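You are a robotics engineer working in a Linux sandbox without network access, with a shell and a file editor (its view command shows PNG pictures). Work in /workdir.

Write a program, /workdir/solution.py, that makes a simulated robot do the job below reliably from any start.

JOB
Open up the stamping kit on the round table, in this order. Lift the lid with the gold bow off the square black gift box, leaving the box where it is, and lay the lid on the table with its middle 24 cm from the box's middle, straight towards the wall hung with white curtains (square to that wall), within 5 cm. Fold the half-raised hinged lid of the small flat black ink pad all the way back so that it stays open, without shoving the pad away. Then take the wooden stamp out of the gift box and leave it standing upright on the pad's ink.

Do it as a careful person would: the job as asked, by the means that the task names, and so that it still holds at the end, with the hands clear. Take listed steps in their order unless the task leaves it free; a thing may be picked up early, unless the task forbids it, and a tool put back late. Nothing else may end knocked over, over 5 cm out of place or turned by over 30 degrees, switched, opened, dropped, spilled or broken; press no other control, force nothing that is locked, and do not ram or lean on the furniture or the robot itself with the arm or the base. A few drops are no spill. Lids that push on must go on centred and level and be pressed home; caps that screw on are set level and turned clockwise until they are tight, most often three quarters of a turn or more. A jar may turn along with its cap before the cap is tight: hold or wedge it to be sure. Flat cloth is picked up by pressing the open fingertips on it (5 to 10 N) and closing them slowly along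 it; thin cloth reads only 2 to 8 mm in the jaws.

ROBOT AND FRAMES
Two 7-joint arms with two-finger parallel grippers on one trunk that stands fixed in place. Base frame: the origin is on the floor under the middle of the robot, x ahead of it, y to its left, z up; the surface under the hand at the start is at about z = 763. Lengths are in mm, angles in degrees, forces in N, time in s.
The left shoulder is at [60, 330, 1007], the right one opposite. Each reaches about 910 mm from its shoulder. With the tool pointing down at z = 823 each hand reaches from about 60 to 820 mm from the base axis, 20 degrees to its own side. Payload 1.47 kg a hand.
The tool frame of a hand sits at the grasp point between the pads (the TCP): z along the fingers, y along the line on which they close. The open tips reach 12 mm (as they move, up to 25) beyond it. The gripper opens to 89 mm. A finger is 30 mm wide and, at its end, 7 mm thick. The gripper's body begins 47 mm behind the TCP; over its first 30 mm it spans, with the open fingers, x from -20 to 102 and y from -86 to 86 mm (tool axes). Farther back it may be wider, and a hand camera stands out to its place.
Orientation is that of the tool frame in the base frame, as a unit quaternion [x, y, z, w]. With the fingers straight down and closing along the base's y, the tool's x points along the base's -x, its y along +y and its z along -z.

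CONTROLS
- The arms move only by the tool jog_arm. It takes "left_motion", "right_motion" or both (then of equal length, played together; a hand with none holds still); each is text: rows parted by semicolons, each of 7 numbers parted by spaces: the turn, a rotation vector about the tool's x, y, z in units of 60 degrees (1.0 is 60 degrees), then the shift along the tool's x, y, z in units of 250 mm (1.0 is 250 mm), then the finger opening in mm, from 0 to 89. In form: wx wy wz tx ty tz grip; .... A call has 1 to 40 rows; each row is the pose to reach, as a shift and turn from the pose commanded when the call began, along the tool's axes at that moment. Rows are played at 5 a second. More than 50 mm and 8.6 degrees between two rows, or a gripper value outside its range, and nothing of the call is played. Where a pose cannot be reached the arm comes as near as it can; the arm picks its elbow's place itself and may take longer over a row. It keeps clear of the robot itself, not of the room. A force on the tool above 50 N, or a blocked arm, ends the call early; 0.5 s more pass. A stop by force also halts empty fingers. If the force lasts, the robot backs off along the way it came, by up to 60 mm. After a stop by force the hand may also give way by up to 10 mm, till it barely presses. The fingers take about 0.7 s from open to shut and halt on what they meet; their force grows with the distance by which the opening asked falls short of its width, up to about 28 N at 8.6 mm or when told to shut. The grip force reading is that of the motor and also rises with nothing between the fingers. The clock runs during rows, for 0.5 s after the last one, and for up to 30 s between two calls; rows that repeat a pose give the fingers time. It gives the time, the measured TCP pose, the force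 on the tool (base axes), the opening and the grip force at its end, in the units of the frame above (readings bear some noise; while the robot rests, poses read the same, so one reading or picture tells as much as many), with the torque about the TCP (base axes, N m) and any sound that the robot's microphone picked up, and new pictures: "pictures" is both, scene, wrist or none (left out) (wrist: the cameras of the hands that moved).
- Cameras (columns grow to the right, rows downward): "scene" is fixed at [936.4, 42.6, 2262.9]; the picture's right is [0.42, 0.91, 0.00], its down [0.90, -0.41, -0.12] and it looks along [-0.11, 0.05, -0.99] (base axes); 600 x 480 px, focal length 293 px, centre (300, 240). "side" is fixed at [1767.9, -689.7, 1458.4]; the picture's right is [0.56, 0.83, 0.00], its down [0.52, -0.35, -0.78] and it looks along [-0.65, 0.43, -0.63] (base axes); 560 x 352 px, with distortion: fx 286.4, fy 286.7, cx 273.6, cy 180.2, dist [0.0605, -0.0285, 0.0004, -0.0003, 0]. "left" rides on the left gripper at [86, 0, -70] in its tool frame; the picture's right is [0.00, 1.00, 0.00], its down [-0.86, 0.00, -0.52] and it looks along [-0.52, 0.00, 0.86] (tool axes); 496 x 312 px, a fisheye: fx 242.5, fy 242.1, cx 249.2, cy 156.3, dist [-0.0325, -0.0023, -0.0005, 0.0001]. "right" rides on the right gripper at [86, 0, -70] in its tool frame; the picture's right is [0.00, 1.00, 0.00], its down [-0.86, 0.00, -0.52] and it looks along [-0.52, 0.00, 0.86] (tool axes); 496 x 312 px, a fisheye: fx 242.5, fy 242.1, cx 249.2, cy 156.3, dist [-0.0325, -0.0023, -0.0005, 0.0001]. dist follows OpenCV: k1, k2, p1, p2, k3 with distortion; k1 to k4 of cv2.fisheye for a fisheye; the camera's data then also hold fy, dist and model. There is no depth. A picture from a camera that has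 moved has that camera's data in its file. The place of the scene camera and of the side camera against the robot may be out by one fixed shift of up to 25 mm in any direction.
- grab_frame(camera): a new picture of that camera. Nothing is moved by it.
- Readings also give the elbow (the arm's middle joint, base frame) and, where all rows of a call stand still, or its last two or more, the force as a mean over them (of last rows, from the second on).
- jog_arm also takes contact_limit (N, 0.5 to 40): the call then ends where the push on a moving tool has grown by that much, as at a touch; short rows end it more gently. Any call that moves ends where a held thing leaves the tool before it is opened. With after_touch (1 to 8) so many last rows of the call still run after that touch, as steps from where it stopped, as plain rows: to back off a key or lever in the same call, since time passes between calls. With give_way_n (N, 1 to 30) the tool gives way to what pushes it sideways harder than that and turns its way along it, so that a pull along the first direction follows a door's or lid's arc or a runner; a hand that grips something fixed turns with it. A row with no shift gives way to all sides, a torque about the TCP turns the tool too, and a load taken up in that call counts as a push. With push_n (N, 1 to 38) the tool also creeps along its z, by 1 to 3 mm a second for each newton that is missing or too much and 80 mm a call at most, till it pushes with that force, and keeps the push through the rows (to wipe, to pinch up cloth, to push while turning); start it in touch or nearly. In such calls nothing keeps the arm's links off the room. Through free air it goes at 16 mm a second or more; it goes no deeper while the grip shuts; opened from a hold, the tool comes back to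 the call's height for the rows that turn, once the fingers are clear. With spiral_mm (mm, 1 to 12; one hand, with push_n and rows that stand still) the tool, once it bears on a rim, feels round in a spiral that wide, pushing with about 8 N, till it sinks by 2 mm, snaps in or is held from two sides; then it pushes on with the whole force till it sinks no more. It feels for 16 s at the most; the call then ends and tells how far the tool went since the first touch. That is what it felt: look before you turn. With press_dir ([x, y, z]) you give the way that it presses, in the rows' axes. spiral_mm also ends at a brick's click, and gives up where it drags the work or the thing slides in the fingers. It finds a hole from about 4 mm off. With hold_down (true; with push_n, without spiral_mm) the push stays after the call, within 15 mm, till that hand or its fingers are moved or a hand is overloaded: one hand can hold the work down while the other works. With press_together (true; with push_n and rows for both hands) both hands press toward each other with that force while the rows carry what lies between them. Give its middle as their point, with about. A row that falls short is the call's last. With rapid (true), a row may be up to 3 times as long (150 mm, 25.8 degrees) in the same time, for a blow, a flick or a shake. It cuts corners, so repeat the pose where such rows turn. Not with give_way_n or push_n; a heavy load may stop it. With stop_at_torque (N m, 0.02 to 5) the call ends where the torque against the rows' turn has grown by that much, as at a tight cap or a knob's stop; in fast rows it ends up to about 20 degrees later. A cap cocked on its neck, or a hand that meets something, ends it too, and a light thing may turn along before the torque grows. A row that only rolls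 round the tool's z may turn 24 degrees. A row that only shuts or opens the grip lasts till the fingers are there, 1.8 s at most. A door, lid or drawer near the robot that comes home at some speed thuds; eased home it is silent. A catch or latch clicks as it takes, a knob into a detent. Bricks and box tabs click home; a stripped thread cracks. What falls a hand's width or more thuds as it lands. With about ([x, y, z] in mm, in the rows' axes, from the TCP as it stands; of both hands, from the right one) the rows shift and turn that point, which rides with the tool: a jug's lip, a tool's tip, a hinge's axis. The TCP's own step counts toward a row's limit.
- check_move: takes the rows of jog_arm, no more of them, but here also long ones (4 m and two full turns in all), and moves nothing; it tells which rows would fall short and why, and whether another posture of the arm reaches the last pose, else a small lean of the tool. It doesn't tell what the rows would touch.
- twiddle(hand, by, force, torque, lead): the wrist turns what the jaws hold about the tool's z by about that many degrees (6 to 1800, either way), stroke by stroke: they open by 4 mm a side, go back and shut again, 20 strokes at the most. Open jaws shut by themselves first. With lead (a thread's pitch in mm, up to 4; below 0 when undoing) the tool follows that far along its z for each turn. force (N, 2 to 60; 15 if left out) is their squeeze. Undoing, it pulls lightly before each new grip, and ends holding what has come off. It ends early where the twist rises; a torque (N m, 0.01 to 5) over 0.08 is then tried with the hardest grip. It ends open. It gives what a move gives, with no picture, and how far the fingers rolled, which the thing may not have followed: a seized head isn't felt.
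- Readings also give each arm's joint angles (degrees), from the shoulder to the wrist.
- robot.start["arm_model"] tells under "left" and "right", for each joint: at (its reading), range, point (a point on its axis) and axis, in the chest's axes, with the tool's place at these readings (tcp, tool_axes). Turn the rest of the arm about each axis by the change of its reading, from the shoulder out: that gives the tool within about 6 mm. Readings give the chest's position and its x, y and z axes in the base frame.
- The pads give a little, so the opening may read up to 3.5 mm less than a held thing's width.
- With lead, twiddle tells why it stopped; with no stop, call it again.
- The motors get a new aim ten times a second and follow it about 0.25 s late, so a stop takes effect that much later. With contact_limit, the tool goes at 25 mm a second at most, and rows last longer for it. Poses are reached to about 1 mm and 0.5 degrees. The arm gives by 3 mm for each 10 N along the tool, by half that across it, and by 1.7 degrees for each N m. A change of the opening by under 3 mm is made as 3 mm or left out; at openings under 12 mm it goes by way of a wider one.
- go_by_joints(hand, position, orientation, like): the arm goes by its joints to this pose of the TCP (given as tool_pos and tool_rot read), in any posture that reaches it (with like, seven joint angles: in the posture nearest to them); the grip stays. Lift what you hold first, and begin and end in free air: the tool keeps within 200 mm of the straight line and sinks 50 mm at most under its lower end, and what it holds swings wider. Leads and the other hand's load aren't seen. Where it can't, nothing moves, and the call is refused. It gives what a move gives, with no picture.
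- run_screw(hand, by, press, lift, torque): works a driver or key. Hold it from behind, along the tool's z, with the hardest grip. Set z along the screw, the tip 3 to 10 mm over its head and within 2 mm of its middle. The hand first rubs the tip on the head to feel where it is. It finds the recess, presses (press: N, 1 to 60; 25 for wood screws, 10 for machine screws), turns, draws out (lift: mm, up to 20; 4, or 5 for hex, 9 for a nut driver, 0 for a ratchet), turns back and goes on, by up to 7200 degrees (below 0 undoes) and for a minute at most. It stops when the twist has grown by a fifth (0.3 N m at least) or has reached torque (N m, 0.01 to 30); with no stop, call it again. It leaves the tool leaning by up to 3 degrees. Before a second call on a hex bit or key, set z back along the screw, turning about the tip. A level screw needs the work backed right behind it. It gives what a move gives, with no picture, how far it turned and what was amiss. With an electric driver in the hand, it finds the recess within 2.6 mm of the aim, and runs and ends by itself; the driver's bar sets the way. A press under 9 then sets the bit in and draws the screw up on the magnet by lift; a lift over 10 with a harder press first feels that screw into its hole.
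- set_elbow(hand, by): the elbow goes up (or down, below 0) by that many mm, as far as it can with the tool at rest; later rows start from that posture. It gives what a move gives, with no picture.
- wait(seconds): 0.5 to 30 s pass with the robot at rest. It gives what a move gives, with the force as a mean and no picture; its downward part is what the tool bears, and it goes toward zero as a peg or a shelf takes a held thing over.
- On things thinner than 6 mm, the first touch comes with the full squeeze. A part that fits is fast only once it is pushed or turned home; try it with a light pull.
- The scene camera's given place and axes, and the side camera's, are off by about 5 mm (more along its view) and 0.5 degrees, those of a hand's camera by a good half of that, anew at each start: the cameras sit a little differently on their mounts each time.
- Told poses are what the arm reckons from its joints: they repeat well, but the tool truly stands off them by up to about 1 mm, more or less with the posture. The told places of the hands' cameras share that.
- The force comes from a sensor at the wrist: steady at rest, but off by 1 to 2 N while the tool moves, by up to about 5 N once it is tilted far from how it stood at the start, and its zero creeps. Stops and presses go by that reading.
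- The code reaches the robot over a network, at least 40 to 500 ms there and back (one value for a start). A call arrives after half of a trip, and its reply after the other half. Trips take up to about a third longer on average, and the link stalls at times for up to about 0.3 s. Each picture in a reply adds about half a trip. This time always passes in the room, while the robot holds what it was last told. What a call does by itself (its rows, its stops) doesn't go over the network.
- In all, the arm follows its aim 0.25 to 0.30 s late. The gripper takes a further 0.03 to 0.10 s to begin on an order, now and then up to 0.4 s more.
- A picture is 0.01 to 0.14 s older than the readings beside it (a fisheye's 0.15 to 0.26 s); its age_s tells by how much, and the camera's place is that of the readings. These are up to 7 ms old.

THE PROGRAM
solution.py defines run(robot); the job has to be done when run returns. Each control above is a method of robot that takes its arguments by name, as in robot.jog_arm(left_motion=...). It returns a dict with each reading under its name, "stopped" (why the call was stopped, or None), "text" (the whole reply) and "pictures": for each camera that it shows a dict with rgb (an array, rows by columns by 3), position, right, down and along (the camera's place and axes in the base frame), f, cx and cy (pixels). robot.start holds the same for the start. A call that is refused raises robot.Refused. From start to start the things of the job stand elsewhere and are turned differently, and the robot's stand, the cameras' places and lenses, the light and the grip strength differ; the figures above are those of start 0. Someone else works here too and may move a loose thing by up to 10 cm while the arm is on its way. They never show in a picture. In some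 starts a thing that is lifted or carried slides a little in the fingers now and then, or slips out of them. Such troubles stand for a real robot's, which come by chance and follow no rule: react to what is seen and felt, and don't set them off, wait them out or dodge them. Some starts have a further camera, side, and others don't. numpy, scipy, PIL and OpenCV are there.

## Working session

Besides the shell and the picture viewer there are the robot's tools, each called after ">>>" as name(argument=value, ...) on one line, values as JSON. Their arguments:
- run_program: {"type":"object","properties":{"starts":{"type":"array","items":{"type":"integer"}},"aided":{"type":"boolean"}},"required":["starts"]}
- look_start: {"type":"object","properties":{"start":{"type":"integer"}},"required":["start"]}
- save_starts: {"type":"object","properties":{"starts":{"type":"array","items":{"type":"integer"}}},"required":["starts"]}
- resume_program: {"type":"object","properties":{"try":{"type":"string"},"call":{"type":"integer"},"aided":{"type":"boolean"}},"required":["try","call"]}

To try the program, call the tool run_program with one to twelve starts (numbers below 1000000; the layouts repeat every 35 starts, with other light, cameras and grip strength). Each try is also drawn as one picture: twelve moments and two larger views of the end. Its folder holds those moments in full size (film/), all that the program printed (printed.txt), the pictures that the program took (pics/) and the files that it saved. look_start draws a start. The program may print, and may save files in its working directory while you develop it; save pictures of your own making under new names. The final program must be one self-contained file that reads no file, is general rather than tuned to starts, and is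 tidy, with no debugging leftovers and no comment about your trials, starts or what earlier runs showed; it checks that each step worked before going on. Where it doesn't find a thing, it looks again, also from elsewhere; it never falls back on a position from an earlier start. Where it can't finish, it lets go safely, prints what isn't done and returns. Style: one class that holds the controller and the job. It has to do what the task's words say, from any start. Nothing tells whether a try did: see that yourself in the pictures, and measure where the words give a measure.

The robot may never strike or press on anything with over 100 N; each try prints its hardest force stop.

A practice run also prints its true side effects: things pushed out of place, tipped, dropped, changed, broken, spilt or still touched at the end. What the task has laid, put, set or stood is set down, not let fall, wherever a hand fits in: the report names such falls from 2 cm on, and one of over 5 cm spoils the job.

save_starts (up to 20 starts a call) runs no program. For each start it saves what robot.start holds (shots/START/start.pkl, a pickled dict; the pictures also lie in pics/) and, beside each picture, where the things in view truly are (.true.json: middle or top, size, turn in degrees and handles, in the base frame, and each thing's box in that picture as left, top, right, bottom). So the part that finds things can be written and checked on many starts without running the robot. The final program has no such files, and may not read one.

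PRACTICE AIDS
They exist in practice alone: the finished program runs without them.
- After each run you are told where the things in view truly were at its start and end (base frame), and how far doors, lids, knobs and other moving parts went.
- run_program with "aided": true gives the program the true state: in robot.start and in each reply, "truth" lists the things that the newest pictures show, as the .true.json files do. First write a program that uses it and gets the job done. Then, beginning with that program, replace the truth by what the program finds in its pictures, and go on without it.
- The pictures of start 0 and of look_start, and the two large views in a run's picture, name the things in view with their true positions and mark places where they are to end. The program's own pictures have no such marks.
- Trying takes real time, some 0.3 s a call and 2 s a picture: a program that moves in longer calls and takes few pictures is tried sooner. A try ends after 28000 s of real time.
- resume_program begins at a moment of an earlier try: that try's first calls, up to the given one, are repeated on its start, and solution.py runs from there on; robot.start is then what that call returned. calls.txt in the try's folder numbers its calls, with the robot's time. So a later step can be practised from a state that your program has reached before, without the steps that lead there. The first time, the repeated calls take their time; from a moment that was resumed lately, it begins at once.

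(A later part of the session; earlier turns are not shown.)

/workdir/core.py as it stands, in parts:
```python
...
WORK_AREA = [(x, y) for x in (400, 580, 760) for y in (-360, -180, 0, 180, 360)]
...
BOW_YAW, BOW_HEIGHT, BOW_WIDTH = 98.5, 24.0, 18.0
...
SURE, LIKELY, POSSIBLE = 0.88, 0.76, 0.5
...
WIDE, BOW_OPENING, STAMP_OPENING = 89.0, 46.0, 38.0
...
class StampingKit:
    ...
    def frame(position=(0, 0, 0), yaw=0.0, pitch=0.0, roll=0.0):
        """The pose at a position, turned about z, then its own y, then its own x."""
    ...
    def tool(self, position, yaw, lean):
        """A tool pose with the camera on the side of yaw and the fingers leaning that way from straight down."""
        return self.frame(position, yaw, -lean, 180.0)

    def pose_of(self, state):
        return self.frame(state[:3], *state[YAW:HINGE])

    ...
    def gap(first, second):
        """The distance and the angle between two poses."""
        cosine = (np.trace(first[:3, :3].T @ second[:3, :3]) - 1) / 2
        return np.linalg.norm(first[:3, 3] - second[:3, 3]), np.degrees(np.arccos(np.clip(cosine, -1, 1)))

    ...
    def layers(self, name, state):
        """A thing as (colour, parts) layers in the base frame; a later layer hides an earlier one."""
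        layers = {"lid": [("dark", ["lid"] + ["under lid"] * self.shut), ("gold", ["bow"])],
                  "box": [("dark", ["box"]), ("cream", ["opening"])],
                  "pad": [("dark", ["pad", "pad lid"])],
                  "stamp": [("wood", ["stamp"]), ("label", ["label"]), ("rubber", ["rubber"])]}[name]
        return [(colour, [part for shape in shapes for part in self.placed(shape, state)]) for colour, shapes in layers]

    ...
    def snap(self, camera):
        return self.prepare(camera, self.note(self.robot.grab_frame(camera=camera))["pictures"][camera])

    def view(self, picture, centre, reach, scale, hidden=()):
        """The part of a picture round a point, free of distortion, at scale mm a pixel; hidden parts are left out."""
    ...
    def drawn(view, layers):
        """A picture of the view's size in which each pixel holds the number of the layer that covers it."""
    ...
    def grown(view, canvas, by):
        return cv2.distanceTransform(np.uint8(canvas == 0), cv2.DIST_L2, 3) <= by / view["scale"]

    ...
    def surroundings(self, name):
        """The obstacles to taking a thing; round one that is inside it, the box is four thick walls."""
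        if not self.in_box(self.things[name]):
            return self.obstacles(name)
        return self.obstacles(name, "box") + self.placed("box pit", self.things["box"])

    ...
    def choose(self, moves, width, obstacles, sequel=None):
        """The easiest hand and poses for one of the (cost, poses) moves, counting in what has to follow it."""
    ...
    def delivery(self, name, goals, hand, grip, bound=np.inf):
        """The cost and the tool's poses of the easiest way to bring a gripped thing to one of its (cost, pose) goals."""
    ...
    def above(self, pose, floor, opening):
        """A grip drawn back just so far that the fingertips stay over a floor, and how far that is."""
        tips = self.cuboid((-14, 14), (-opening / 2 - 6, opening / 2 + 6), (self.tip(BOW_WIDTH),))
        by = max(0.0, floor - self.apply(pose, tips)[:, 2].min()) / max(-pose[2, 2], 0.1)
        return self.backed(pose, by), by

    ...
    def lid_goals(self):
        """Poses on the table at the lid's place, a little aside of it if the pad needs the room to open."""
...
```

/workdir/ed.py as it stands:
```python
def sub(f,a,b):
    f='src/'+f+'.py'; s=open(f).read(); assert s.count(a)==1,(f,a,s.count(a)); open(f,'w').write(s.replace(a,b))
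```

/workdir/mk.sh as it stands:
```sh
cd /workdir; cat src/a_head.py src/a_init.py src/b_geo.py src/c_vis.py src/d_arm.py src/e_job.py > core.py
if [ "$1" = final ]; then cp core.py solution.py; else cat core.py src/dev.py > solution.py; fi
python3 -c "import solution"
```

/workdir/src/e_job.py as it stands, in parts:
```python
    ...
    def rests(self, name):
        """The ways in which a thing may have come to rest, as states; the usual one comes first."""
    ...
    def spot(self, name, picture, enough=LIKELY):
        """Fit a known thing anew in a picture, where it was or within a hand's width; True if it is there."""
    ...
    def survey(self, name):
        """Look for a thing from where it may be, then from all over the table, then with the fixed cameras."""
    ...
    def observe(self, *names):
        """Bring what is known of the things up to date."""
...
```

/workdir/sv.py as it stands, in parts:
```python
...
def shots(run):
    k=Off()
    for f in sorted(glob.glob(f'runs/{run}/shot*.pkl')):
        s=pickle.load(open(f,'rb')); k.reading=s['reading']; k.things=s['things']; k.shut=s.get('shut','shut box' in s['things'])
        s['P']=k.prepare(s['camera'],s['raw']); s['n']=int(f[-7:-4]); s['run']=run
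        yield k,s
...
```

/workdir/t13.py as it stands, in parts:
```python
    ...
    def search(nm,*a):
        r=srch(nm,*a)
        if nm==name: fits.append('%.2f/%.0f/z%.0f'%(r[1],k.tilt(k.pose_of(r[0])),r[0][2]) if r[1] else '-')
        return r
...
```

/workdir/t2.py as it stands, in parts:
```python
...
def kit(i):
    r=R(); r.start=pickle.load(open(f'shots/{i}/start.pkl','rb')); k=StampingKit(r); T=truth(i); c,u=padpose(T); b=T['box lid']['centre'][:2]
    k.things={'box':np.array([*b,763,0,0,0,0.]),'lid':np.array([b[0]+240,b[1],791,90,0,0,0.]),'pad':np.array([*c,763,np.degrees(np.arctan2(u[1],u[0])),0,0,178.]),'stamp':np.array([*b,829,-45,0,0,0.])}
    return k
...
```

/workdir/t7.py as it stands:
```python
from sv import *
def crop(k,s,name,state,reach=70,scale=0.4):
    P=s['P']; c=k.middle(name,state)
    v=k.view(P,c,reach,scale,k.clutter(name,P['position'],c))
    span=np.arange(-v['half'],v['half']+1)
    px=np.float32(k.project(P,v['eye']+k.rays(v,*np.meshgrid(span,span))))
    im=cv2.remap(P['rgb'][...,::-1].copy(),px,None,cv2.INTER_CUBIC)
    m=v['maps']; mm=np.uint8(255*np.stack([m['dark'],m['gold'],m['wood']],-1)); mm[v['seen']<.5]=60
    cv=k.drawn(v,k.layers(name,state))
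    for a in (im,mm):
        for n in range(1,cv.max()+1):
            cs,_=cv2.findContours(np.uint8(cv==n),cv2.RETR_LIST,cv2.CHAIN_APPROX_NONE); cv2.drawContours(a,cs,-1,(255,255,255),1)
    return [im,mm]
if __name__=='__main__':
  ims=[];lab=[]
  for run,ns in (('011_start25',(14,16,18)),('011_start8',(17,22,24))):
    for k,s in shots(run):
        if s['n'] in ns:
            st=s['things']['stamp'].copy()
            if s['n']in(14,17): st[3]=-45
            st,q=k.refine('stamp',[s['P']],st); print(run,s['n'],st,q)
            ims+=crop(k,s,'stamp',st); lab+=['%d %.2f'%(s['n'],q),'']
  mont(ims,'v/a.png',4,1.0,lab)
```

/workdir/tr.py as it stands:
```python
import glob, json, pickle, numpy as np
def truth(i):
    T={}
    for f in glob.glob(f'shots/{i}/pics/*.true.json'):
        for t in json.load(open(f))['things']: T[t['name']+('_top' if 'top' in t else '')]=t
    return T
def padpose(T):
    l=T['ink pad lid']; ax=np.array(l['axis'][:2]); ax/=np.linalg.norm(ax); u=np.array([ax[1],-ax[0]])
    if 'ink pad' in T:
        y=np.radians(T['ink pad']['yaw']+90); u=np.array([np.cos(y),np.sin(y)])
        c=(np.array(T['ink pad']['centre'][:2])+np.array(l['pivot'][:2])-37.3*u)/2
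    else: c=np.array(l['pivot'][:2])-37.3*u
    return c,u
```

```bash
cd /workdir && ls runs | tail -12; for s in 42 43 44 45; do echo "=== $s"; cut -c1-260 runs/015_start$s/log.txt | head -40; done; cat t12.py; cat t13.py
```

```text
014_start36
014_start37
014_start38
014_start39
015_start40
015_start41
015_start42
015_start43
015_start44
015_start45
015_start46
015_start47
=== 42
[0s] DO lay_lid 1
[8s] #5 spot lid 0.76 True [570.3  70.1 862.   -0.1   0.    0.    0. ] q0.98 truth [570.0, 70.0, 860.0] -90.0 0 
[8s] #5 spot pad 0.88 True [ 611.3 -112.7  763.   219.6    0.     0.    70. ] q0.95 truth [612.0, -114.0, 771.0] 130.0 0 70.0
[8s] stance left [568.8  79.8 894.1] z [ 1. -6. -8.] x [ 1. -8.  6.] 0.2s
[11s] #6 spot lid 0.76 True [570.   69.5 862.   -0.3   0.    0.    0. ] q0.96 truth [570.0, 70.0, 860.0] -90.0 0 
[13s] #7 spot lid 0.76 True [570.3  69.8 862.    0.3   0.    0.    0. ] q0.93 truth [570.0, 70.0, 860.0] -90.0 0 
[22s] grip left 17.9
[26s] TEST DROP lid 0.17 [608.7  77.6 942.1]
[29s] grip left 0.0
[29s] TROUBLE the lid slipped out of the fingers
[29s] DO lay_lid 2
[29s] SURVEY lid
[40s] #9 spot box 0.88 False [570.3  69.8 763.    0.3   0.    0.    0. ] q0.84 truth [569.0, 70.0, 811.0] -89.0 0 
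[40s] #10 spot box 0.88 False [570.3  69.8 763.    0.3   0.    0.    0. ] q0.71 truth [569.0, 70.0, 811.0] -89.0 0 
[40s] #9 spot pad 0.88 True [ 612.3 -113.6  763.   219.8    0.     0.    70. ] q0.98 truth [612.0, -114.0, 771.0] 130.0 0 70.0
[40s] #10 EXAMINE lid True [702.7 113.1 831.9  17.4  45.    0.    0. ] truth [701.0, 112.0, 831.0] -73.0 45 
[40s] TROUBLE no hand can get there safely
[40s] DO lay_lid 3
[45s] #11 spot lid 0.88 True [702.6 112.3 831.9  16.9  45.    0.    0. ] q0.96 truth [701.0, 112.0, 831.0] -73.0 45 
[45s] TROUBLE no hand can get there safely
[45s] DO lay_lid 4
[46s] #12 spot lid 0.88 True [703.  112.2 831.9  17.3  45.    0.    0. ] q0.96 truth [701.0, 112.0, 831.0] -73.0 45 
[46s] TROUBLE no hand can get there safely
[46s] DO lay_lid 5
[48s] #13 spot lid 0.88 True [702.9 112.4 831.9  17.1  45.    0.    0. ] q0.96 truth [701.0, 112.0, 831.0] -73.0 45 
[48s] TROUBLE no hand can get there safely
[48s] DO lay_lid 6
[49s] #14 spot lid 0.88 True [702.9 112.4 831.9  17.1  45.    0.    0. ] q0.96 truth [701.0, 112.0, 831.0] -73.0 45 
[49s] TROUBLE no hand can get there safely
[55s] #15 spot pad 0.76 True [ 613.3 -113.1  763.   219.8    0.     0.    70. ] q0.91 truth [612.0, -114.0, 771.0] 130.0 0 70.0
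[55s] DO fold_pad 1
[55s] stance right [631.4 -98.  854.4] z [  0.  -0. -10.] x [10.  2.  0.] 0.1s
[57s] #16 spot pad 0.76 True [ 612.5 -113.1  763.   220.1    0.     0.    70. ] q0.99 truth [612.0, -114.0, 771.0] 130.0 0 70.0
[60s] #17 spot pad 0.76 True [ 612.7 -113.   763.   220.4    0.     0.    70. ] q0.99 truth [612.0, -114.0, 771.0] 130.0 0 70.0
[77s] #18 spot pad 0.76 True [ 612.8 -112.8  763.   220.     0.     0.   178. ] q1.00 truth [611.0, -114.0, 771.0] 130.0 0 178.0
[77s] DO stand_stamp 1
[80s] #19 spot stamp 0.88 True [570.9  72.2 829.  -44.    0.    0.    0. ] q0.99 truth [569.0, 70.0, 805.0] -44.0 0 
[80s] #19 spot box 0.88 True [570.4  72.5 763.    1.    0.    0.    0. ] q0.96 truth [569.0, 70.0, 811.0] -89.0 0 
[80s] stance right [570.6  71.9 834. ] z [  1.   1. -10.] x [7. 7. 1.] 0.4s
[82s] #20 spot stamp 0.76 True [570.5  71.9 829.  -43.8   0.    0.    0. ] q0.98 truth [569.0, 70.0, 805.0] -44.0 0 
=== 43
[0s] DO lay_lid 1
[8s] #5 spot lid 0.76 True [521.2 119.6 862.  179.4   0.    0.    0. ] q0.97 truth [520.0, 120.0, 860.0] -90.0 0 
[8s] #5 spot pad 0.88 True [658.3 -27.4 763.  110.7   0.    0.   70. ] q0.95 truth [658.0, -29.0, 771.0] 20.0 0 70.0
[8s] stance left [520.5 124.6 893.9] z [ 0. -3. -9.] x [ 1. -9.  3.] 0.1s
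[11s] #6 spot lid 0.76 True [520.  118.  862.  179.7   0.    0.    0. ] q0.96 truth [520.0, 120.0, 860.0] -90.0 0 
[13s] #7 spot lid 0.76 True [520.6 118.6 862.  180.1   0.    0.    0. ] q0.95 truth [520.0, 120.0, 860.0] -90.0 0 
[21s] grip left 17.8
[26s] TEST DROP lid 0.29 [591.1 124.9 941.9]
[29s] grip left 0.0
[29s] TROUBLE the lid slipped out of the fingers
[29s] DO lay_lid 2
[29s] SURVEY lid
[40s] #9 spot box 0.88 False [520.6 118.6 763.  180.1   0.    0.    0. ] q0.71 truth [520.0, 120.0, 811.0] -90.0 0 
[40s] #10 spot box 0.88 False [520.6 118.6 763.  180.1   0.    0.    0. ] q0.50 truth [520.0, 120.0, 811.0] -90.0 0 
[40s] #9 spot pad 0.88 True [658.1 -28.4 763.  109.8   0.    0.   70. ] q0.96 truth [658.0, -29.0, 771.0] 20.0 0 70.0
[40s] #10 EXAMINE lid True [616.8 138.5 843.4  27.3  47.4  13.2   0. ] truth [614.0, 138.0, 841.0] -72.0 48 
[40s] stance left [635.9 152.7 867.3] z [-3. -7. -7.] x [ 8. -6.  2.] 0.0s
[46s] #11 spot lid 0.76 True [618.5 138.1 843.4  26.5  47.4  13.2   0. ] q0.90 truth [614.0, 138.0, 841.0] -72.0 48 
[48s] #12 spot lid 0.76 False [618.5 138.1 843.4  26.5  47.4  13.2   0. ] q0.63 truth [614.0, 138.0, 841.0] -72.0 48 
[48s] SURVEY lid
[60s] #14 spot box 0.88 False [520.6 118.6 763.  180.1   0.    0.    0. ] q0.71 truth [520.0, 120.0, 811.0] -90.0 0 
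[60s] #15 spot box 0.88 False [520.6 118.6 763.  180.1   0.    0.    0. ] q0.50 truth [520.0, 120.0, 811.0] -90.0 0 
[60s] #14 spot pad 0.88 True [657.8 -28.6 763.  110.    0.    0.   70. ] q0.96 truth [658.0, -29.0, 771.0] 20.0 0 70.0
[60s] #15 EXAMINE lid True [616.7 138.5 843.2  27.3  47.2  13.    0. ] truth [614.0, 138.0, 841.0] -72.0 48 
[60s] stance left [635.6 152.8 867.1] z [-3. -7. -7.] x [ 8. -6.  2.] 0.0s
[65s] #16 spot lid 0.76 True [618.3 138.  843.2  26.6  47.2  13.    0. ] q0.90 truth [614.0, 138.0, 841.0] -72.0 48 
[68s] #17 spot lid 0.76 False [618.3 138.  843.2  26.6  47.2  13.    0. ] q0.65 truth [614.0, 138.0, 841.0] -72.0 48 
[68s] SURVEY lid
[79s] #19 spot box 0.88 False [520.6 118.6 763.  180.1   0.    0.    0. ] q0.71 truth [520.0, 120.0, 811.0] -90.0 0 
[79s] #20 spot box 0.88 False [520.6 118.6 763.  180.1   0.    0.    0. ] q0.51 truth [520.0, 120.0, 811.0] -90.0 0 
[79s] #19 spot pad 0.88 True [658.3 -28.9 763.  110.1   0.    0.   70. ] q0.96 truth [658.0, -29.0, 771.0] 20.0 0 70.0
[79s] #20 EXAMINE lid True [617.2 138.7 844.6  28.8  47.2  15.1   0. ] truth [614.0, 138.0, 841.0] -72.0 48 
[79s] stance left [636.5 152.4 868.7] z [-3. -7. -7.] x [ 8. -6.  2.] 0.0s
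[85s] #21 spot lid 0.76 True [619.7 138.2 844.6  26.9  47.2  15.1   0. ] q0.90 truth [614.0, 138.0, 841.0] -72.0 48 
[87s] #22 spot lid 0.76 False [619.7 138.2 844.6  26.9  47.2  15.1   0. ] q0.64 truth [614.0, 138.0, 841.0] -72.0 48 
[87s] SURVEY lid
[99s] #24 spot box 0.88 False [520.6 118.6 763.  180.1   0.    0.    0. ] q0.71 truth [520.0, 120.0, 811.0] -90.0 0 
[99s] #25 spot box 0.88 False [520.6 118.6 763.  180.1   0.    0.    0. ] q0.50 truth [520.0, 120.0, 811.0] -90.0 0 
[99s] #24 spot pad 0.88 True [658.3 -28.5 763.  109.7   0.    0.   70. ] q0.95 truth [658.0, -29.0, 771.0] 20.0 0 70.0
[99s] #25 EXAMINE lid True [616.8 138.9 843.7  27.5  47.4  13.7   0. ] truth [614.0, 138.0, 841.0] -72.0 48 
=== 44
[0s] DO lay_lid 1
[9s] #5 spot lid 0.76 True [521.3 170.1 862.    0.1   0.    0.    0. ] q0.98 truth [520.0, 170.0, 860.0] -90.0 0 
[9s] #5 spot pad 0.88 True [ 565.4 -238.6  763.    91.     0.     0.    70. ] q0.94 truth [563.0, -244.0, 771.0] -179.0 0 70.0
[9s] stance left [520.7 173.6 893.4] z [  0.  -3. -10.] x [  1. -10.   3.] 0.1s
[12s] #6 spot lid 0.76 True [520.7 168.6 862.   -0.    0.    0.    0. ] q0.98 truth [520.0, 170.0, 860.0] -90.0 0 
[15s] #7 spot lid 0.76 True [520.2 168.5 862.    0.1   0.    0.    0. ] q0.98 truth [520.0, 170.0, 860.0] -90.0 0 
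[24s] grip left 17.9
[28s] TEST DROP lid 0.18 [563.1 171.3 941.4]
[32s] grip left 0.0
[32s] TROUBLE the lid slipped out of the fingers
[32s] DO lay_lid 2
[32s] SURVEY lid
[48s] #9 spot box 0.88 False [520.2 168.5 763.    0.1   0.    0.    0. ] q0.10 truth [520.0, 170.0, 811.0] -90.0 0 
[48s] #10 spot box 0.88 False [520.2 168.5 763.    0.1   0.    0.    0. ] q0.09 truth [520.0, 170.0, 811.0] -90.0 0 
[48s] #9 spot pad 0.88 True [ 562.3 -245.   763.   270.7    0.     0.    70. ] q0.96 truth [563.0, -244.0, 771.0] -179.0 0 70.0
[48s] #10 EXAMINE lid True [218.8   9.4 940.2  76.4  45.    0.    0. ] truth [592.0, 175.0, 852.0] -63.0 51 
[48s] stance left [232.3  30.4 962.1] z [-6. -5. -6.] x [-8.  5.  4.] 0.9s
[60s] #11 spot lid 0.76 True [163.6 165.9 940.2 107.6  45.    0.    0. ] q0.70 truth [592.0, 175.0, 852.0] -63.0 51 
[60s] stance right [146.3 182.7 963.8] z [ 7. -3. -6.] x [6. 7. 4.] 0.0s
[72s] right hand out of reach, approached as far as the arm can: row 24 (row 24: the arm would meet the other arm; short by 19.0 mm and 2.0 degrees)
[72s] TROUBLE the right hand did not get through: out of reach
[72s] DO lay_lid 3
[77s] #12 spot lid 0.88 False [163.6 165.9 940.2 107.6  45.    0.    0. ] q0.00 truth [592.0, 175.0, 852.0] -63.0 51 
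[77s] SURVEY lid
[86s] #14 spot box 0.88 False [520.2 168.5 763.    0.1   0.    0.    0. ] q0.84 truth [520.0, 170.0, 811.0] -90.0 0 
[86s] #15 spot box 0.88 True [521.4 170.7 763.    0.2   0.    0.    0. ] q0.88 truth [520.0, 170.0, 811.0] -90.0 0 
[86s] #14 spot pad 0.88 False [ 562.3 -245.   763.   270.7    0.     0.    70. ] q0.00 truth [563.0, -244.0, 771.0] -179.0 0 70.0
[86s] #15 spot pad 0.88 False [ 562.3 -245.   763.   270.7    0.     0.    70. ] q0.00 truth [563.0, -244.0, 771.0] -179.0 0 70.0
[86s] #15 EXAMINE lid True [ 178.1  -19.4 1002.4  183.5    0.    45.     0. ] truth [592.0, 175.0, 852.0] -63.0 51 
[86s] stance left [ 179.    -4.9 1032.9] z [ -1.  -1. -10.] x [  2. -10.   1.] 0.1s
[94s] #16 spot lid 0.76 False [ 178.1  -19.4 1002.4  183.5    0.    45.     0. ] q0.49 truth [592.0, 175.0, 852.0] -63.0 51 
[94s] SURVEY lid
[111s] #19 spot box 0.88 False [521.4 170.7 763.    0.2   0.    0.    0. ] q0.08 truth [520.0, 170.0, 811.0] -90.0 0 
[111s] #20 spot box 0.88 False [521.4 170.7 763.    0.2   0.    0.    0. ] q0.07 truth [520.0, 170.0, 811.0] -90.0 0 
[111s] #19 spot pad 0.88 True [ 561.2 -245.   763.   269.6    0.     0.    70. ] q0.97 truth [563.0, -244.0, 771.0] -179.0 0 70.0
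[111s] #20 EXAMINE lid True [ 235.5   15.8 1003.2  238.6   45.     0.     0. ] truth [592.0, 175.0, 852.0] -63.0 51 
[111s] stance left [ 220.7   -1.6 1025. ] z [ 6.  5. -7.] x [ 8. -6.  3.] 0.2s
[122s] #21 spot lid 0.76 False [ 235.5   15.8 1003.2  238.6   45.     0.     0. ] q0.16 truth [592.0, 175.0, 852.0] -63.0 51 
[122s] SURVEY lid
[132s] #23 spot box 0.88 False [521.4 170.7 763.    0.2   0.    0.    0. ] q0.85 truth [520.0, 170.0, 811.0] -90.0 0 
=== 45
[0s] DO lay_lid 1
[8s] #5 spot lid 0.76 True [572.   69.8 862.    0.3   0.    0.    0. ] q0.98 truth [570.0, 70.0, 860.0] -90.0 0 
[8s] #5 spot pad 0.88 False [ 765.1 -136.9  763.   254.3    0.     0.    70. ] q0.00 truth [771.0, -138.0, 771.0] 164.0 0 70.0
[12s] #6 spot pad 0.76 True [ 773.6 -138.1  763.   254.3    0.     0.    70. ] q0.90 truth [771.0, -138.0, 771.0] 164.0 0 70.0
[12s] stance left [570.5  79.5 894.1] z [ 1. -6. -8.] x [ 1. -8.  6.] 0.2s
[17s] #7 spot lid 0.76 True [569.8  67.7 862.   -0.1   0.    0.    0. ] q0.95 truth [570.0, 70.0, 860.0] -90.0 0 
[18s] #8 spot lid 0.76 True [570.   68.  862.    0.4   0.    0.    0. ] q0.93 truth [570.0, 70.0, 860.0] -90.0 0 
[27s] grip left 18.1
[31s] TEST DROP lid 0.32 [642.4  74.2 942.1]
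[34s] grip left 0.0
[34s] TROUBLE the lid slipped out of the fingers
[34s] DO lay_lid 2
[34s] SURVEY lid
[44s] #10 spot box 0.88 False [570.   68.  763.    0.4   0.    0.    0. ] q0.79 truth [570.0, 70.0, 811.0] -89.0 0 
[44s] #11 spot box 0.88 False [570.   68.  763.    0.4   0.    0.    0. ] q0.65 truth [570.0, 70.0, 811.0] -89.0 0 
[44s] #10 spot pad 0.88 True [ 773.5 -138.4  763.   254.2    0.     0.    70. ] q0.96 truth [771.0, -138.0, 771.0] 164.0 0 70.0
[44s] #11 EXAMINE lid True [678.3 107.3 831.9  19.9  45.    0.    0. ] truth [675.0, 106.0, 831.0] -70.0 46 
[44s] TROUBLE no hand can get there safely
[44s] DO lay_lid 3
[49s] #12 spot lid 0.88 True [678.5 106.6 831.9  20.1  45.    0.    0. ] q0.90 truth [675.0, 106.0, 831.0] -70.0 46 
[49s] TROUBLE no hand can get there safely
[49s] DO lay_lid 4
[50s] #13 spot lid 0.88 True [678.9 106.2 831.9  19.4  45.    0.    0. ] q0.90 truth [675.0, 106.0, 831.0] -70.0 46 
[50s] TROUBLE no hand can get there safely
[50s] DO lay_lid 5
[51s] #14 spot lid 0.88 True [678.6 106.6 831.9  19.9  45.    0.    0. ] q0.90 truth [675.0, 106.0, 831.0] -70.0 46 
[51s] TROUBLE no hand can get there safely
[51s] DO lay_lid 6
[53s] #15 spot lid 0.88 True [678.8 106.5 831.9  19.4  45.    0.    0. ] q0.90 truth [675.0, 106.0, 831.0] -70.0 46 
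[53s] TROUBLE no hand can get there safely
[58s] #16 spot pad 0.76 True [ 772.9 -138.   763.   254.6    0.     0.    70. ] q0.90 truth [771.0, -138.0, 771.0] 164.0 0 70.0
[58s] DO fold_pad 1
[58s] stance right [ 770.2 -120.5  857.5] z [ 3.  1. -9.] x [9. 2. 3.] 0.1s
[59s] #17 spot pad 0.76 True [ 772.8 -135.2  763.   254.9    0.     0.    70. ] q0.96 truth [771.0, -138.0, 771.0] 164.0 0 70.0
[62s] #18 spot pad 0.76 True [ 772.8 -138.2  763.   254.1    0.     0.    70. ] q0.99 truth [771.0, -138.0, 771.0] 164.0 0 70.0
[78s] #19 spot pad 0.76 True [ 773.4 -138.4  763.   254.8    0.     0.   178. ] q0.99 truth [771.0, -139.0, 771.0] 164.0 0 178.0
[78s] DO stand_stamp 1
[80s] #20 spot stamp 0.88 True [573.9  70.4 829.  -43.7   0.    0.    0. ] q0.98 truth [570.0, 70.0, 805.0] -45.0 0 
[80s] #20 spot box 0.88 True [574.7  72.  763.    1.5   0.    0.    0. ] q0.98 truth [570.0, 70.0, 811.0] -89.0 0 
[80s] stance right [571.1  70.3 836.5] z [ 3.  0. -9.] x [9. 0. 3.] 0.4s
from sv import *
from t7 import crop
import sys
ims=[];lab=[]
for a in sys.argv[1:]:
    run,ns=a.split(':'); ns=[int(n) for n in ns.split(',')]
    for k,s in shots(run):
        if s['n'] in ns:
            ims.append(s['raw']['rgb'][...,::-1].copy()); lab.append('%s %d %s'%(run[4:],s['n'],s['camera']))
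mont(ims,'v/a.png',3,1.0,lab)
from sv import *
from t7 import crop
import time,re,os
ims=[];lab=[]
name=sys.argv[1]; tn={'stamp':'rubber stamp','lid':'box lid'}[name]
cases=[]
for r in sys.argv[2:]:
    for d in sorted(glob.glob('runs/'+r+'*')):
        last=None
        for l in open(d+'/log.txt'):
            m=re.search(r'#(\d+) EXAMINE '+name+'.*truth (.*)',l)
            if m and m.group(2)!=last: cases.append((d[5:],int(m.group(1)))); last=m.group(2)
for run,n in cases:
    S=[]
    for k,s in shots(run):
        if s['n'] in (n-1,n): S.append(s)
        if s['n']==n: break
    T=[s['truth'][tn] for s in S if tn in s['truth']]
    if not T: continue
    T=T[0]; P=[s['P'] for s in S]; it=iter(P); k.look=lambda *a: next(it)
    fits=[]; srch=k.search
    def search(nm,*a):
        r=srch(nm,*a)
        if nm==name: fits.append('%.2f/%.0f/z%.0f'%(r[1],k.tilt(k.pose_of(r[0])),r[0][2]) if r[1] else '-')
        return r
    k.search=search; t0=time.time()
    ok=k.examine(name,np.array(T['centre'])+8)
    if not ok: print(run,n,'FAIL',fits); continue
    st=k.things[name]; pose=k.pose_of(st)
    print(run,n,fits,'err',k.apply(pose,(0,0,-24 if name=='stamp' else -2))-T['centre'],'tilt %.0f'%k.tilt(pose),T['tilt'],'%.0fs'%(time.time()-t0))
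    for s in S: ims+=crop(k,s,name,st,*((60,.5) if name=='stamp' else (140,1.16)))[:1]; lab+=['%s %d'%(run[9:],s['n'])]
mont(ims,'v/a.png',6,1.0,lab)
```

```bash
cd /workdir && python3 t12.py 015_start42:9,10 015_start43:9,11,12 015_start44:8,9,10,14 && cat sv.py t14.py
```

```text
import sys, pickle, glob, numpy as np, cv2, importlib
from mont import mont
import core
from core import *
np.set_printoptions(precision=1,suppress=True,linewidth=200)
class Off(StampingKit):
    def __init__(self):
        self.reading={}; self.shapes=self.build_shapes(); self.things={}; self.always_dark={}; self.camera_shift={h:np.zeros(3) for h in HANDS}; self.hand_clouds={}; self.shut=True
def shots(run):
    k=Off()
    for f in sorted(glob.glob(f'runs/{run}/shot*.pkl')):
        s=pickle.load(open(f,'rb')); k.reading=s['reading']; k.things=s['things']; k.shut=s.get('shut','shut box' in s['things'])
        s['P']=k.prepare(s['camera'],s['raw']); s['n']=int(f[-7:-4]); s['run']=run
        yield k,s
def show(k,P,things,S=1.0):
    im=P['rgb'][...,::-1].copy(); m=P['maps']
    mm=np.uint8(255*np.stack([m['dark'],m['gold'],m['wood']],-1)); mm[P['seen']==0]//=3; mm[P['seen']==0]+=50
    out=[]
    for a in (im,mm):
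        a=cv2.resize(a,None,fx=S,fy=S,interpolation=cv2.INTER_CUBIC)
        for name,st in things.items():
            if st is None: continue
            for col,parts in k.layers(name,st):
                for part in parts:
                    pts=np.vstack([np.linspace(p,q,6) for p in part for q in part]) if len(part)<=8 else part
                    uv=k.project(P,pts)*S+(S-1)/2
                    cv2.polylines(a,[cv2.convexHull(np.int32(uv*16))],True,(255,255,255) if len(out) else (0,255,0),1,cv2.LINE_AA,4)
        out.append(a)
    return out
if __name__=='__main__':
    run=sys.argv[1]; ns=[int(a) for a in sys.argv[2:]]
    ims=[];lab=[]
    for k,s in shots(run):
        if (not ns and s['camera'] in HANDS and s['n']>3) or s['n'] in ns:
            ims.append(s['raw']['rgb'][...,::-1].copy()); lab.append('%d %s t%.0f'%(s['n'],s['camera'],s['reading']['t']))
    mont(ims,'v/a.png',3 if len(ims)>4 else 2,1.0 if len(ims)>4 else 1.5,lab)
from t2 import *
import time,sys
from collections import Counter
def plan(k,name='stamp'):
    places=k.stamp_goals()
    h,(g,)=k.choose([(c,[g]) for c,g in k.stamp_grips()],STAMP_OPENING,k.surroundings(name),lambda hand,grip,bound:k.delivery(name,places,hand,grip,bound))
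    cost,way=k.delivery(name,places,h,g)
    end=way[-1]@np.linalg.inv(g)@k.pose_of(k.things[name])
    return h,g,cost,way,end
if __name__=='__main__':
    k=kit(32); k.shut=False; k.things['stamp']=np.array([618.5,100.2,777,77.2,110.5,0,0])
    G=list(k.stamp_grips()); print(len(G))
    for c,g in G:
        cr=k.crowding([k.backed(g,55),k.backed(g,25),g],STAMP_OPENING,k.obstacles('stamp'))
        if cr<np.inf: print(round(c),g[:3,3],g[:3,2].round(2),g[:3,0].round(2),round(cr),[k.strain(h,[k.stand_off(g),g]) for h in HANDS],[k.delivery('stamp',k.stamp_goals(),h,g)[0] for h in HANDS])
    for c,g in G:
        if c>=15: print(round(c),g[:3,3],g[:3,2].round(2),g[:3,0].round(2),k.clearance(k.apply(g,k.hand_cloud(STAMP_OPENING)),k.obstacles('stamp')))
```

View /workdir/v/a.png

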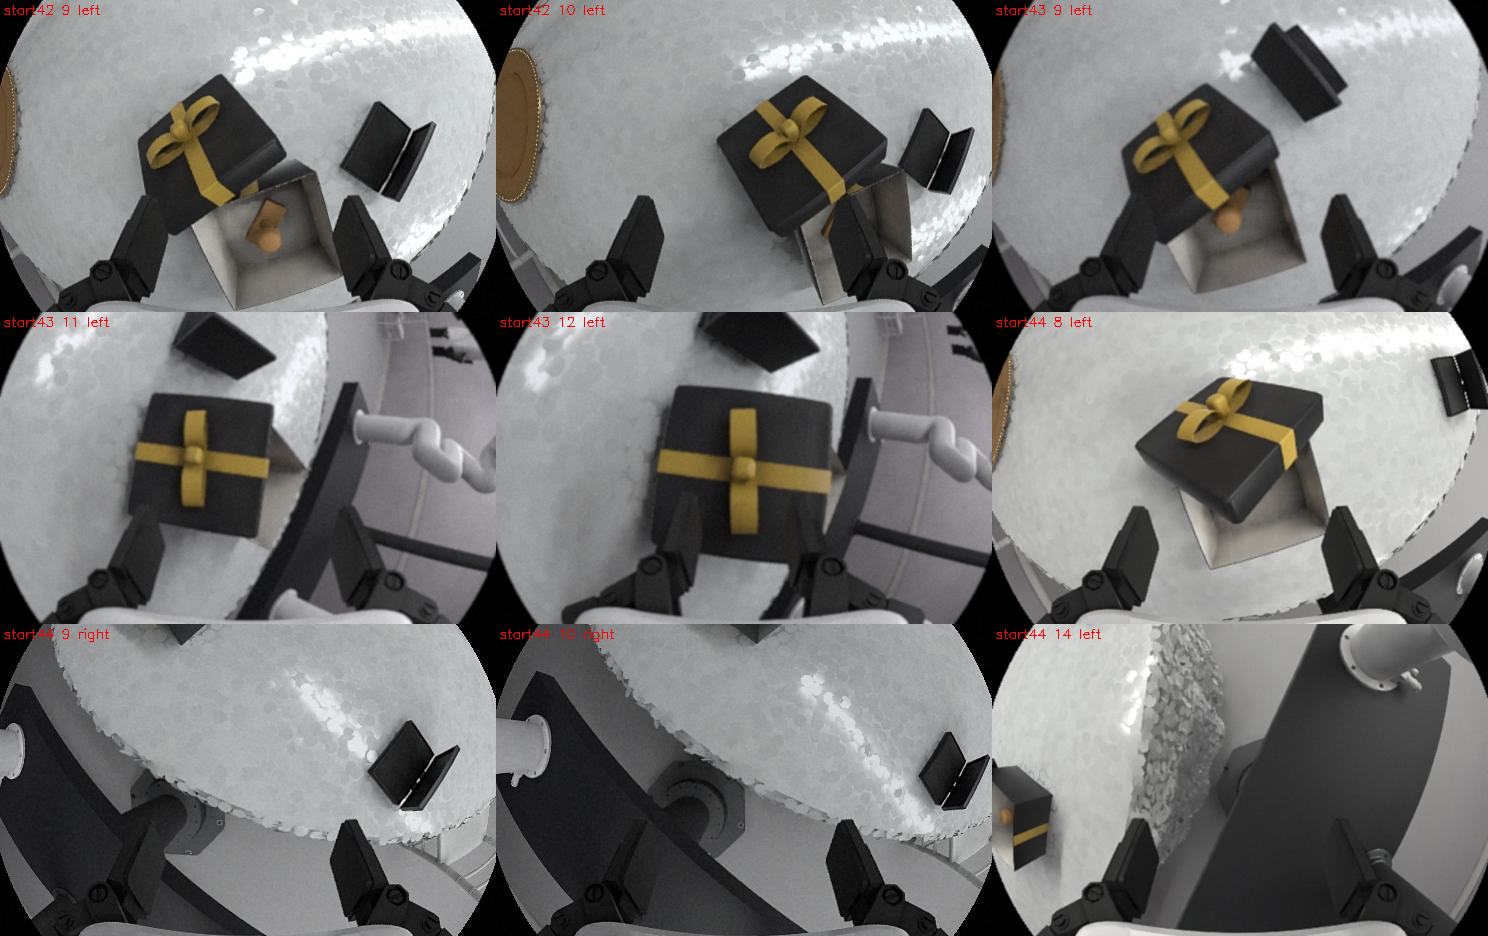

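```bash
cd /workdir && cat t2.py ed.py | head -60; cat > t18.py <<'E'
from t2 import *
import core, sys, time
def grips(k,maxlean,rolls):
    lid = k.pose_of(k.things["lid"])
    for yaw, lean, roll in itertools.product((BOW_YAW, BOW_YAW + 180), range(-maxlean, maxlean+1, 5), rolls):
        grip = lid @ k.above(k.tool((0, 0, 18), yaw, lean)@k.frame(roll=roll), 3.5, 0.0)[0]
        if grip[2, 0] > -0.2:
            yield 0.1 * abs(lean)+4*abs(roll), grip
rng=np.random.default_rng(0)
cases=[]
for i in range(0,35,1):
    k=kit(i); b=k.things['box']
    dx=rng.uniform(72,132); cases.append((i,np.array([b[0]+dx,b[1]+rng.uniform(-40,45),np.interp(dx,[72,105,132],[853,833,832]),rng.uniform(-28,28),np.interp(dx,[72,105],[51,45]),0,0])))
for maxlean,rolls,steep in [(40,(0,),62),(60,(0,),62),(60,(0,),72),(60,(0,-14,14),62),(60,(0,-14,14),72),(60,(0,-20,20),72)]:
    core.STEEPEST=steep; out=''
    for i,st in cases:
        k=kit(i); k.shut=False; k.things['lid']=st
        places=k.lid_goals()
        try:
            h,(g,)=k.choose([(c,[g]) for c,g in grips(k,maxlean,rolls)],BOW_OPENING,k.surroundings('lid'),lambda hand,grip,bound:k.delivery('lid',places,hand,grip,bound))
            out+=h[0]
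        except RuntimeError: out+='.'
    print(maxlean,rolls,steep,out,out.count('.'))
E
python3 t18.py
```

```text
from sv import *
from tr import *
class R: pass
def kit(i):
    r=R(); r.start=pickle.load(open(f'shots/{i}/start.pkl','rb')); k=StampingKit(r); T=truth(i); c,u=padpose(T); b=T['box lid']['centre'][:2]
    k.things={'box':np.array([*b,763,0,0,0,0.]),'lid':np.array([b[0]+240,b[1],791,90,0,0,0.]),'pad':np.array([*c,763,np.degrees(np.arctan2(u[1],u[0])),0,0,178.]),'stamp':np.array([*b,829,-45,0,0,0.])}
    return k
if __name__=='__main__':
  self=kit(5)
  def plan(yaw, lean, flip):
    stamp, pad = self.things["stamp"], self.things["pad"]
    grip = self.backed(self.tool(stamp[:3], stamp[YAW] + yaw, lean), 5 + lean / 5)
    turn = self.wrap(pad[YAW] + 90 - stamp[YAW] + flip)
    goal = np.r_[pad[:2], TABLE + INK_HEIGHT + KNOB_HEIGHT]
    return self.transfer(grip, stamp, goal, turn, TABLE + BOX_HEIGHT + KNOB_HEIGHT + 14)
  ob=self.obstacles('stamp','pad')
  for lean in (0,10,20):
   for yaw in (45,90,135):
    for flip in (0,180):
      P=plan(yaw,lean,flip); cl=self.hand_cloud(46.)
      print(lean,yaw,flip,np.array([self.wrist('right',p) for p in [self.stand_off(P[0]),P[0],P[1],P[-2],P[-1]]]).T.round().tolist(),[round(self.clearance(self.apply(p,cl),ob)) for p in [self.backed(P[0],40),*P]])
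def sub(f,a,b):
    f='src/'+f+'.py'; s=open(f).read(); assert s.count(a)==1,(f,a,s.count(a)); open(f,'w').write(s.replace(a,b))
40 (0,) 62 rl.r..r.l...l...l......l.l.l...ll.. 23
60 (0,) 62 rl.rllr.ll..l...l....l.lllllll.ll.. 15
60 (0,) 72 rl.rllrlllr.l.lllr.rrlllllllll.llr. 6
60 (0, -14, 14) 62 rllrllrlllrll.lllrlrrlllllllllrllrr 1
60 (0, -14, 14) 72 rllrllrlllrllrlllrlrrlllllllllrllrr 0
60 (0, -20, 20) 72 rllrllrlllrllllllrlrrlllllllllrllrl 0
```

```bash
cd /workdir && python3 - <<'E'
from ed import sub
sub('e_job','''        """Grips across the bow, leaning along it, with the fingertips just over the lid."""
        lid = self.pose_of(self.things["lid"])
        for yaw, lean in itertools.product((BOW_YAW, BOW_YAW + 180), range(-40, 41, 5)):
            grip = lid @ self.above(self.tool((0, 0, 18), yaw, lean), 3.5, 0.0)[0]
            if grip[2, 0] > -0.2:
                yield 0.1 * abs(lean), grip
''','''        """Grips across the bow with the fingertips just over the lid; rolled ones suit a lid that leans."""
        lid = self.pose_of(self.things["lid"])
        for yaw, lean, roll in itertools.product((BOW_YAW, BOW_YAW + 180), range(-60, 61, 5), (0, -14, 14)):
            grip = lid @ self.above(self.tool((0, 0, 18), yaw, lean) @ self.frame(roll=roll), 3.5, BOW_OPENING)[0]
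            if grip[2, 0] > -0.2:
                yield 0.1 * abs(lean) + 3 * max(0, abs(lean) - 40) + 6 * abs(roll), grip
''')
sub('c_vis','''        """The overlap (0 to 1) of the layers with what is seen there; less if much of them is out of sight."""
        canvas = self.drawn(view, layers)
        sharp = cv2.morphologyEx(canvas, cv2.MORPH_GRADIENT, None) == 0
        stray = view["maps"][layers[0][0]][self.grown(view, canvas, 14.0) & (canvas == 0) & sharp].sum()
        matched = visible = area = 0.0
        for number, (colour, _) in enumerate(layers, 1):
            mask = (canvas == number) & sharp & (colour not in ("label", "rubber"))
            matched += view["maps"][colour][mask].sum()
            visible += view["seen"][mask].sum()
            area += mask.sum()
        return matched / (max(visible, 0.55 * area, 1.0) + stray)
''','''        """The overlap (0 to 1) of the layers with what is seen; low if much is hidden or a colour is missing."""
        canvas = self.drawn(view, layers)
        sharp = cv2.morphologyEx(canvas, cv2.MORPH_GRADIENT, None) == 0
        stray = view["maps"][layers[0][0]][self.grown(view, canvas, 14.0) & (canvas == 0) & sharp].sum()
        masks = {colour: (canvas == number) & sharp for number, (colour, _) in enumerate(layers, 1)
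                 if colour not in ("label", "rubber")}
        matched, visible, area = np.array([(view["maps"][colour][mask].sum(), view["seen"][mask].sum(), mask.sum())
                                           for colour, mask in masks.items()]).T
        overlap = matched.sum() / (max(visible.sum(), 0.55 * area.sum(), 1.0) + stray)
        return min(overlap, 0.4 + 2 * (matched / (visible + 1)).min())
''')
sub('e_job','''                if not self.spot(name, self.snap(hand)):
                    self.survey(name)
                    break
                now = self.pose_of(self.things[name])
                distance, angle = self.gap(seen, now)
                if distance > 10 or angle > 10:
                    break
''','''                found = self.spot(name, self.snap(hand), POSSIBLE)
                now = self.pose_of(self.things[name])
                if not found or max(self.gap(seen, now)) > 10:
                    self.observe(name)
                    break
''')
E
sh mk.sh && python3 t18.py >/dev/null; cat > t19.py <<'E'
from sv import *
import time
for run,n in [('015_start44',8),('015_start42',8),('015_start43',8),('015_start45',9),('015_start47',8),('015_start46',8),('015_start40',8)]:
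  for k,s in shots(run):
    if s['n']==n:
        t0=time.time()
        st,q=k.search('lid',[s['P']],WORK_AREA,k.rests('lid'))
        print(run,st,round(q,2),s['truth'].get('box lid',{}).get('centre'),s['truth'].get('box lid',{}).get('tilt'),round(time.time()-t0)); break
E
python3 t19.py; python3 t13.py lid 015
```

```text
015_start44 [595.3 177.3 833.   28.   45.    0.    0. ] 0.64 [592.0, 175.0, 852.0] 51 2
015_start42 [700.8 112.6 833.   19.2  45.    0.    0. ] 0.83 [701.0, 112.0, 831.0] 45 2
015_start43 [618.1 137.3 833.   18.5  45.    0.    0. ] 0.8 [614.0, 138.0, 841.0] 48 2
015_start45 [676.6 104.9 833.   18.2  45.    0.    0. ] 0.83 [675.0, 106.0, 831.0] 46 2
015_start47 [546.2 120.4 888.    5.5   0.    0.    0. ] 0.95 [545.0, 121.0, 886.0] 0 2
015_start46 [548.4 177.8 888.   -1.    0.    0.    0. ] 0.82 [546.0, 178.0, 881.0] 18 2
015_start40 [519.8 119.5 862.  179.8   0.    0.    0. ] 0.97 [520.0, 120.0, 860.0] 0 0
015_start40 11 ['0.74/45/z833', '0.95/45/z845'] err [ 2.2 -0.4  3. ] tilt 45 44 4s
015_start41 10 ['0.98/0/z788', '0.98/1/z788'] err [ 1.3 -0.8  0. ] tilt 0 0 4s
015_start42 10 ['0.95/45/z829', '0.96/46/z829'] err [ 0.6  0.5 -0.5] tilt 45 45 3s
015_start43 10 ['0.81/45/z839', '0.87/49/z840'] err [1.6 0.4 1. ] tilt 49 48 3s
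015_start44 10 FAIL ['-', '-']
015_start45 11 ['0.89/45/z829', '0.89/46/z829'] err [ 2.   0.9 -0.5] tilt 45 46 4s
015_start46 10 ['0.83/0/z876', '0.96/19/z882'] err [ 1.5  0.3 -1.3] tilt 19 18 4s
015_start47 10 ['0.97/0/z886', '0.97/0/z886'] err [ 1.4 -0.3 -2.2] tilt 0 0 3s
```

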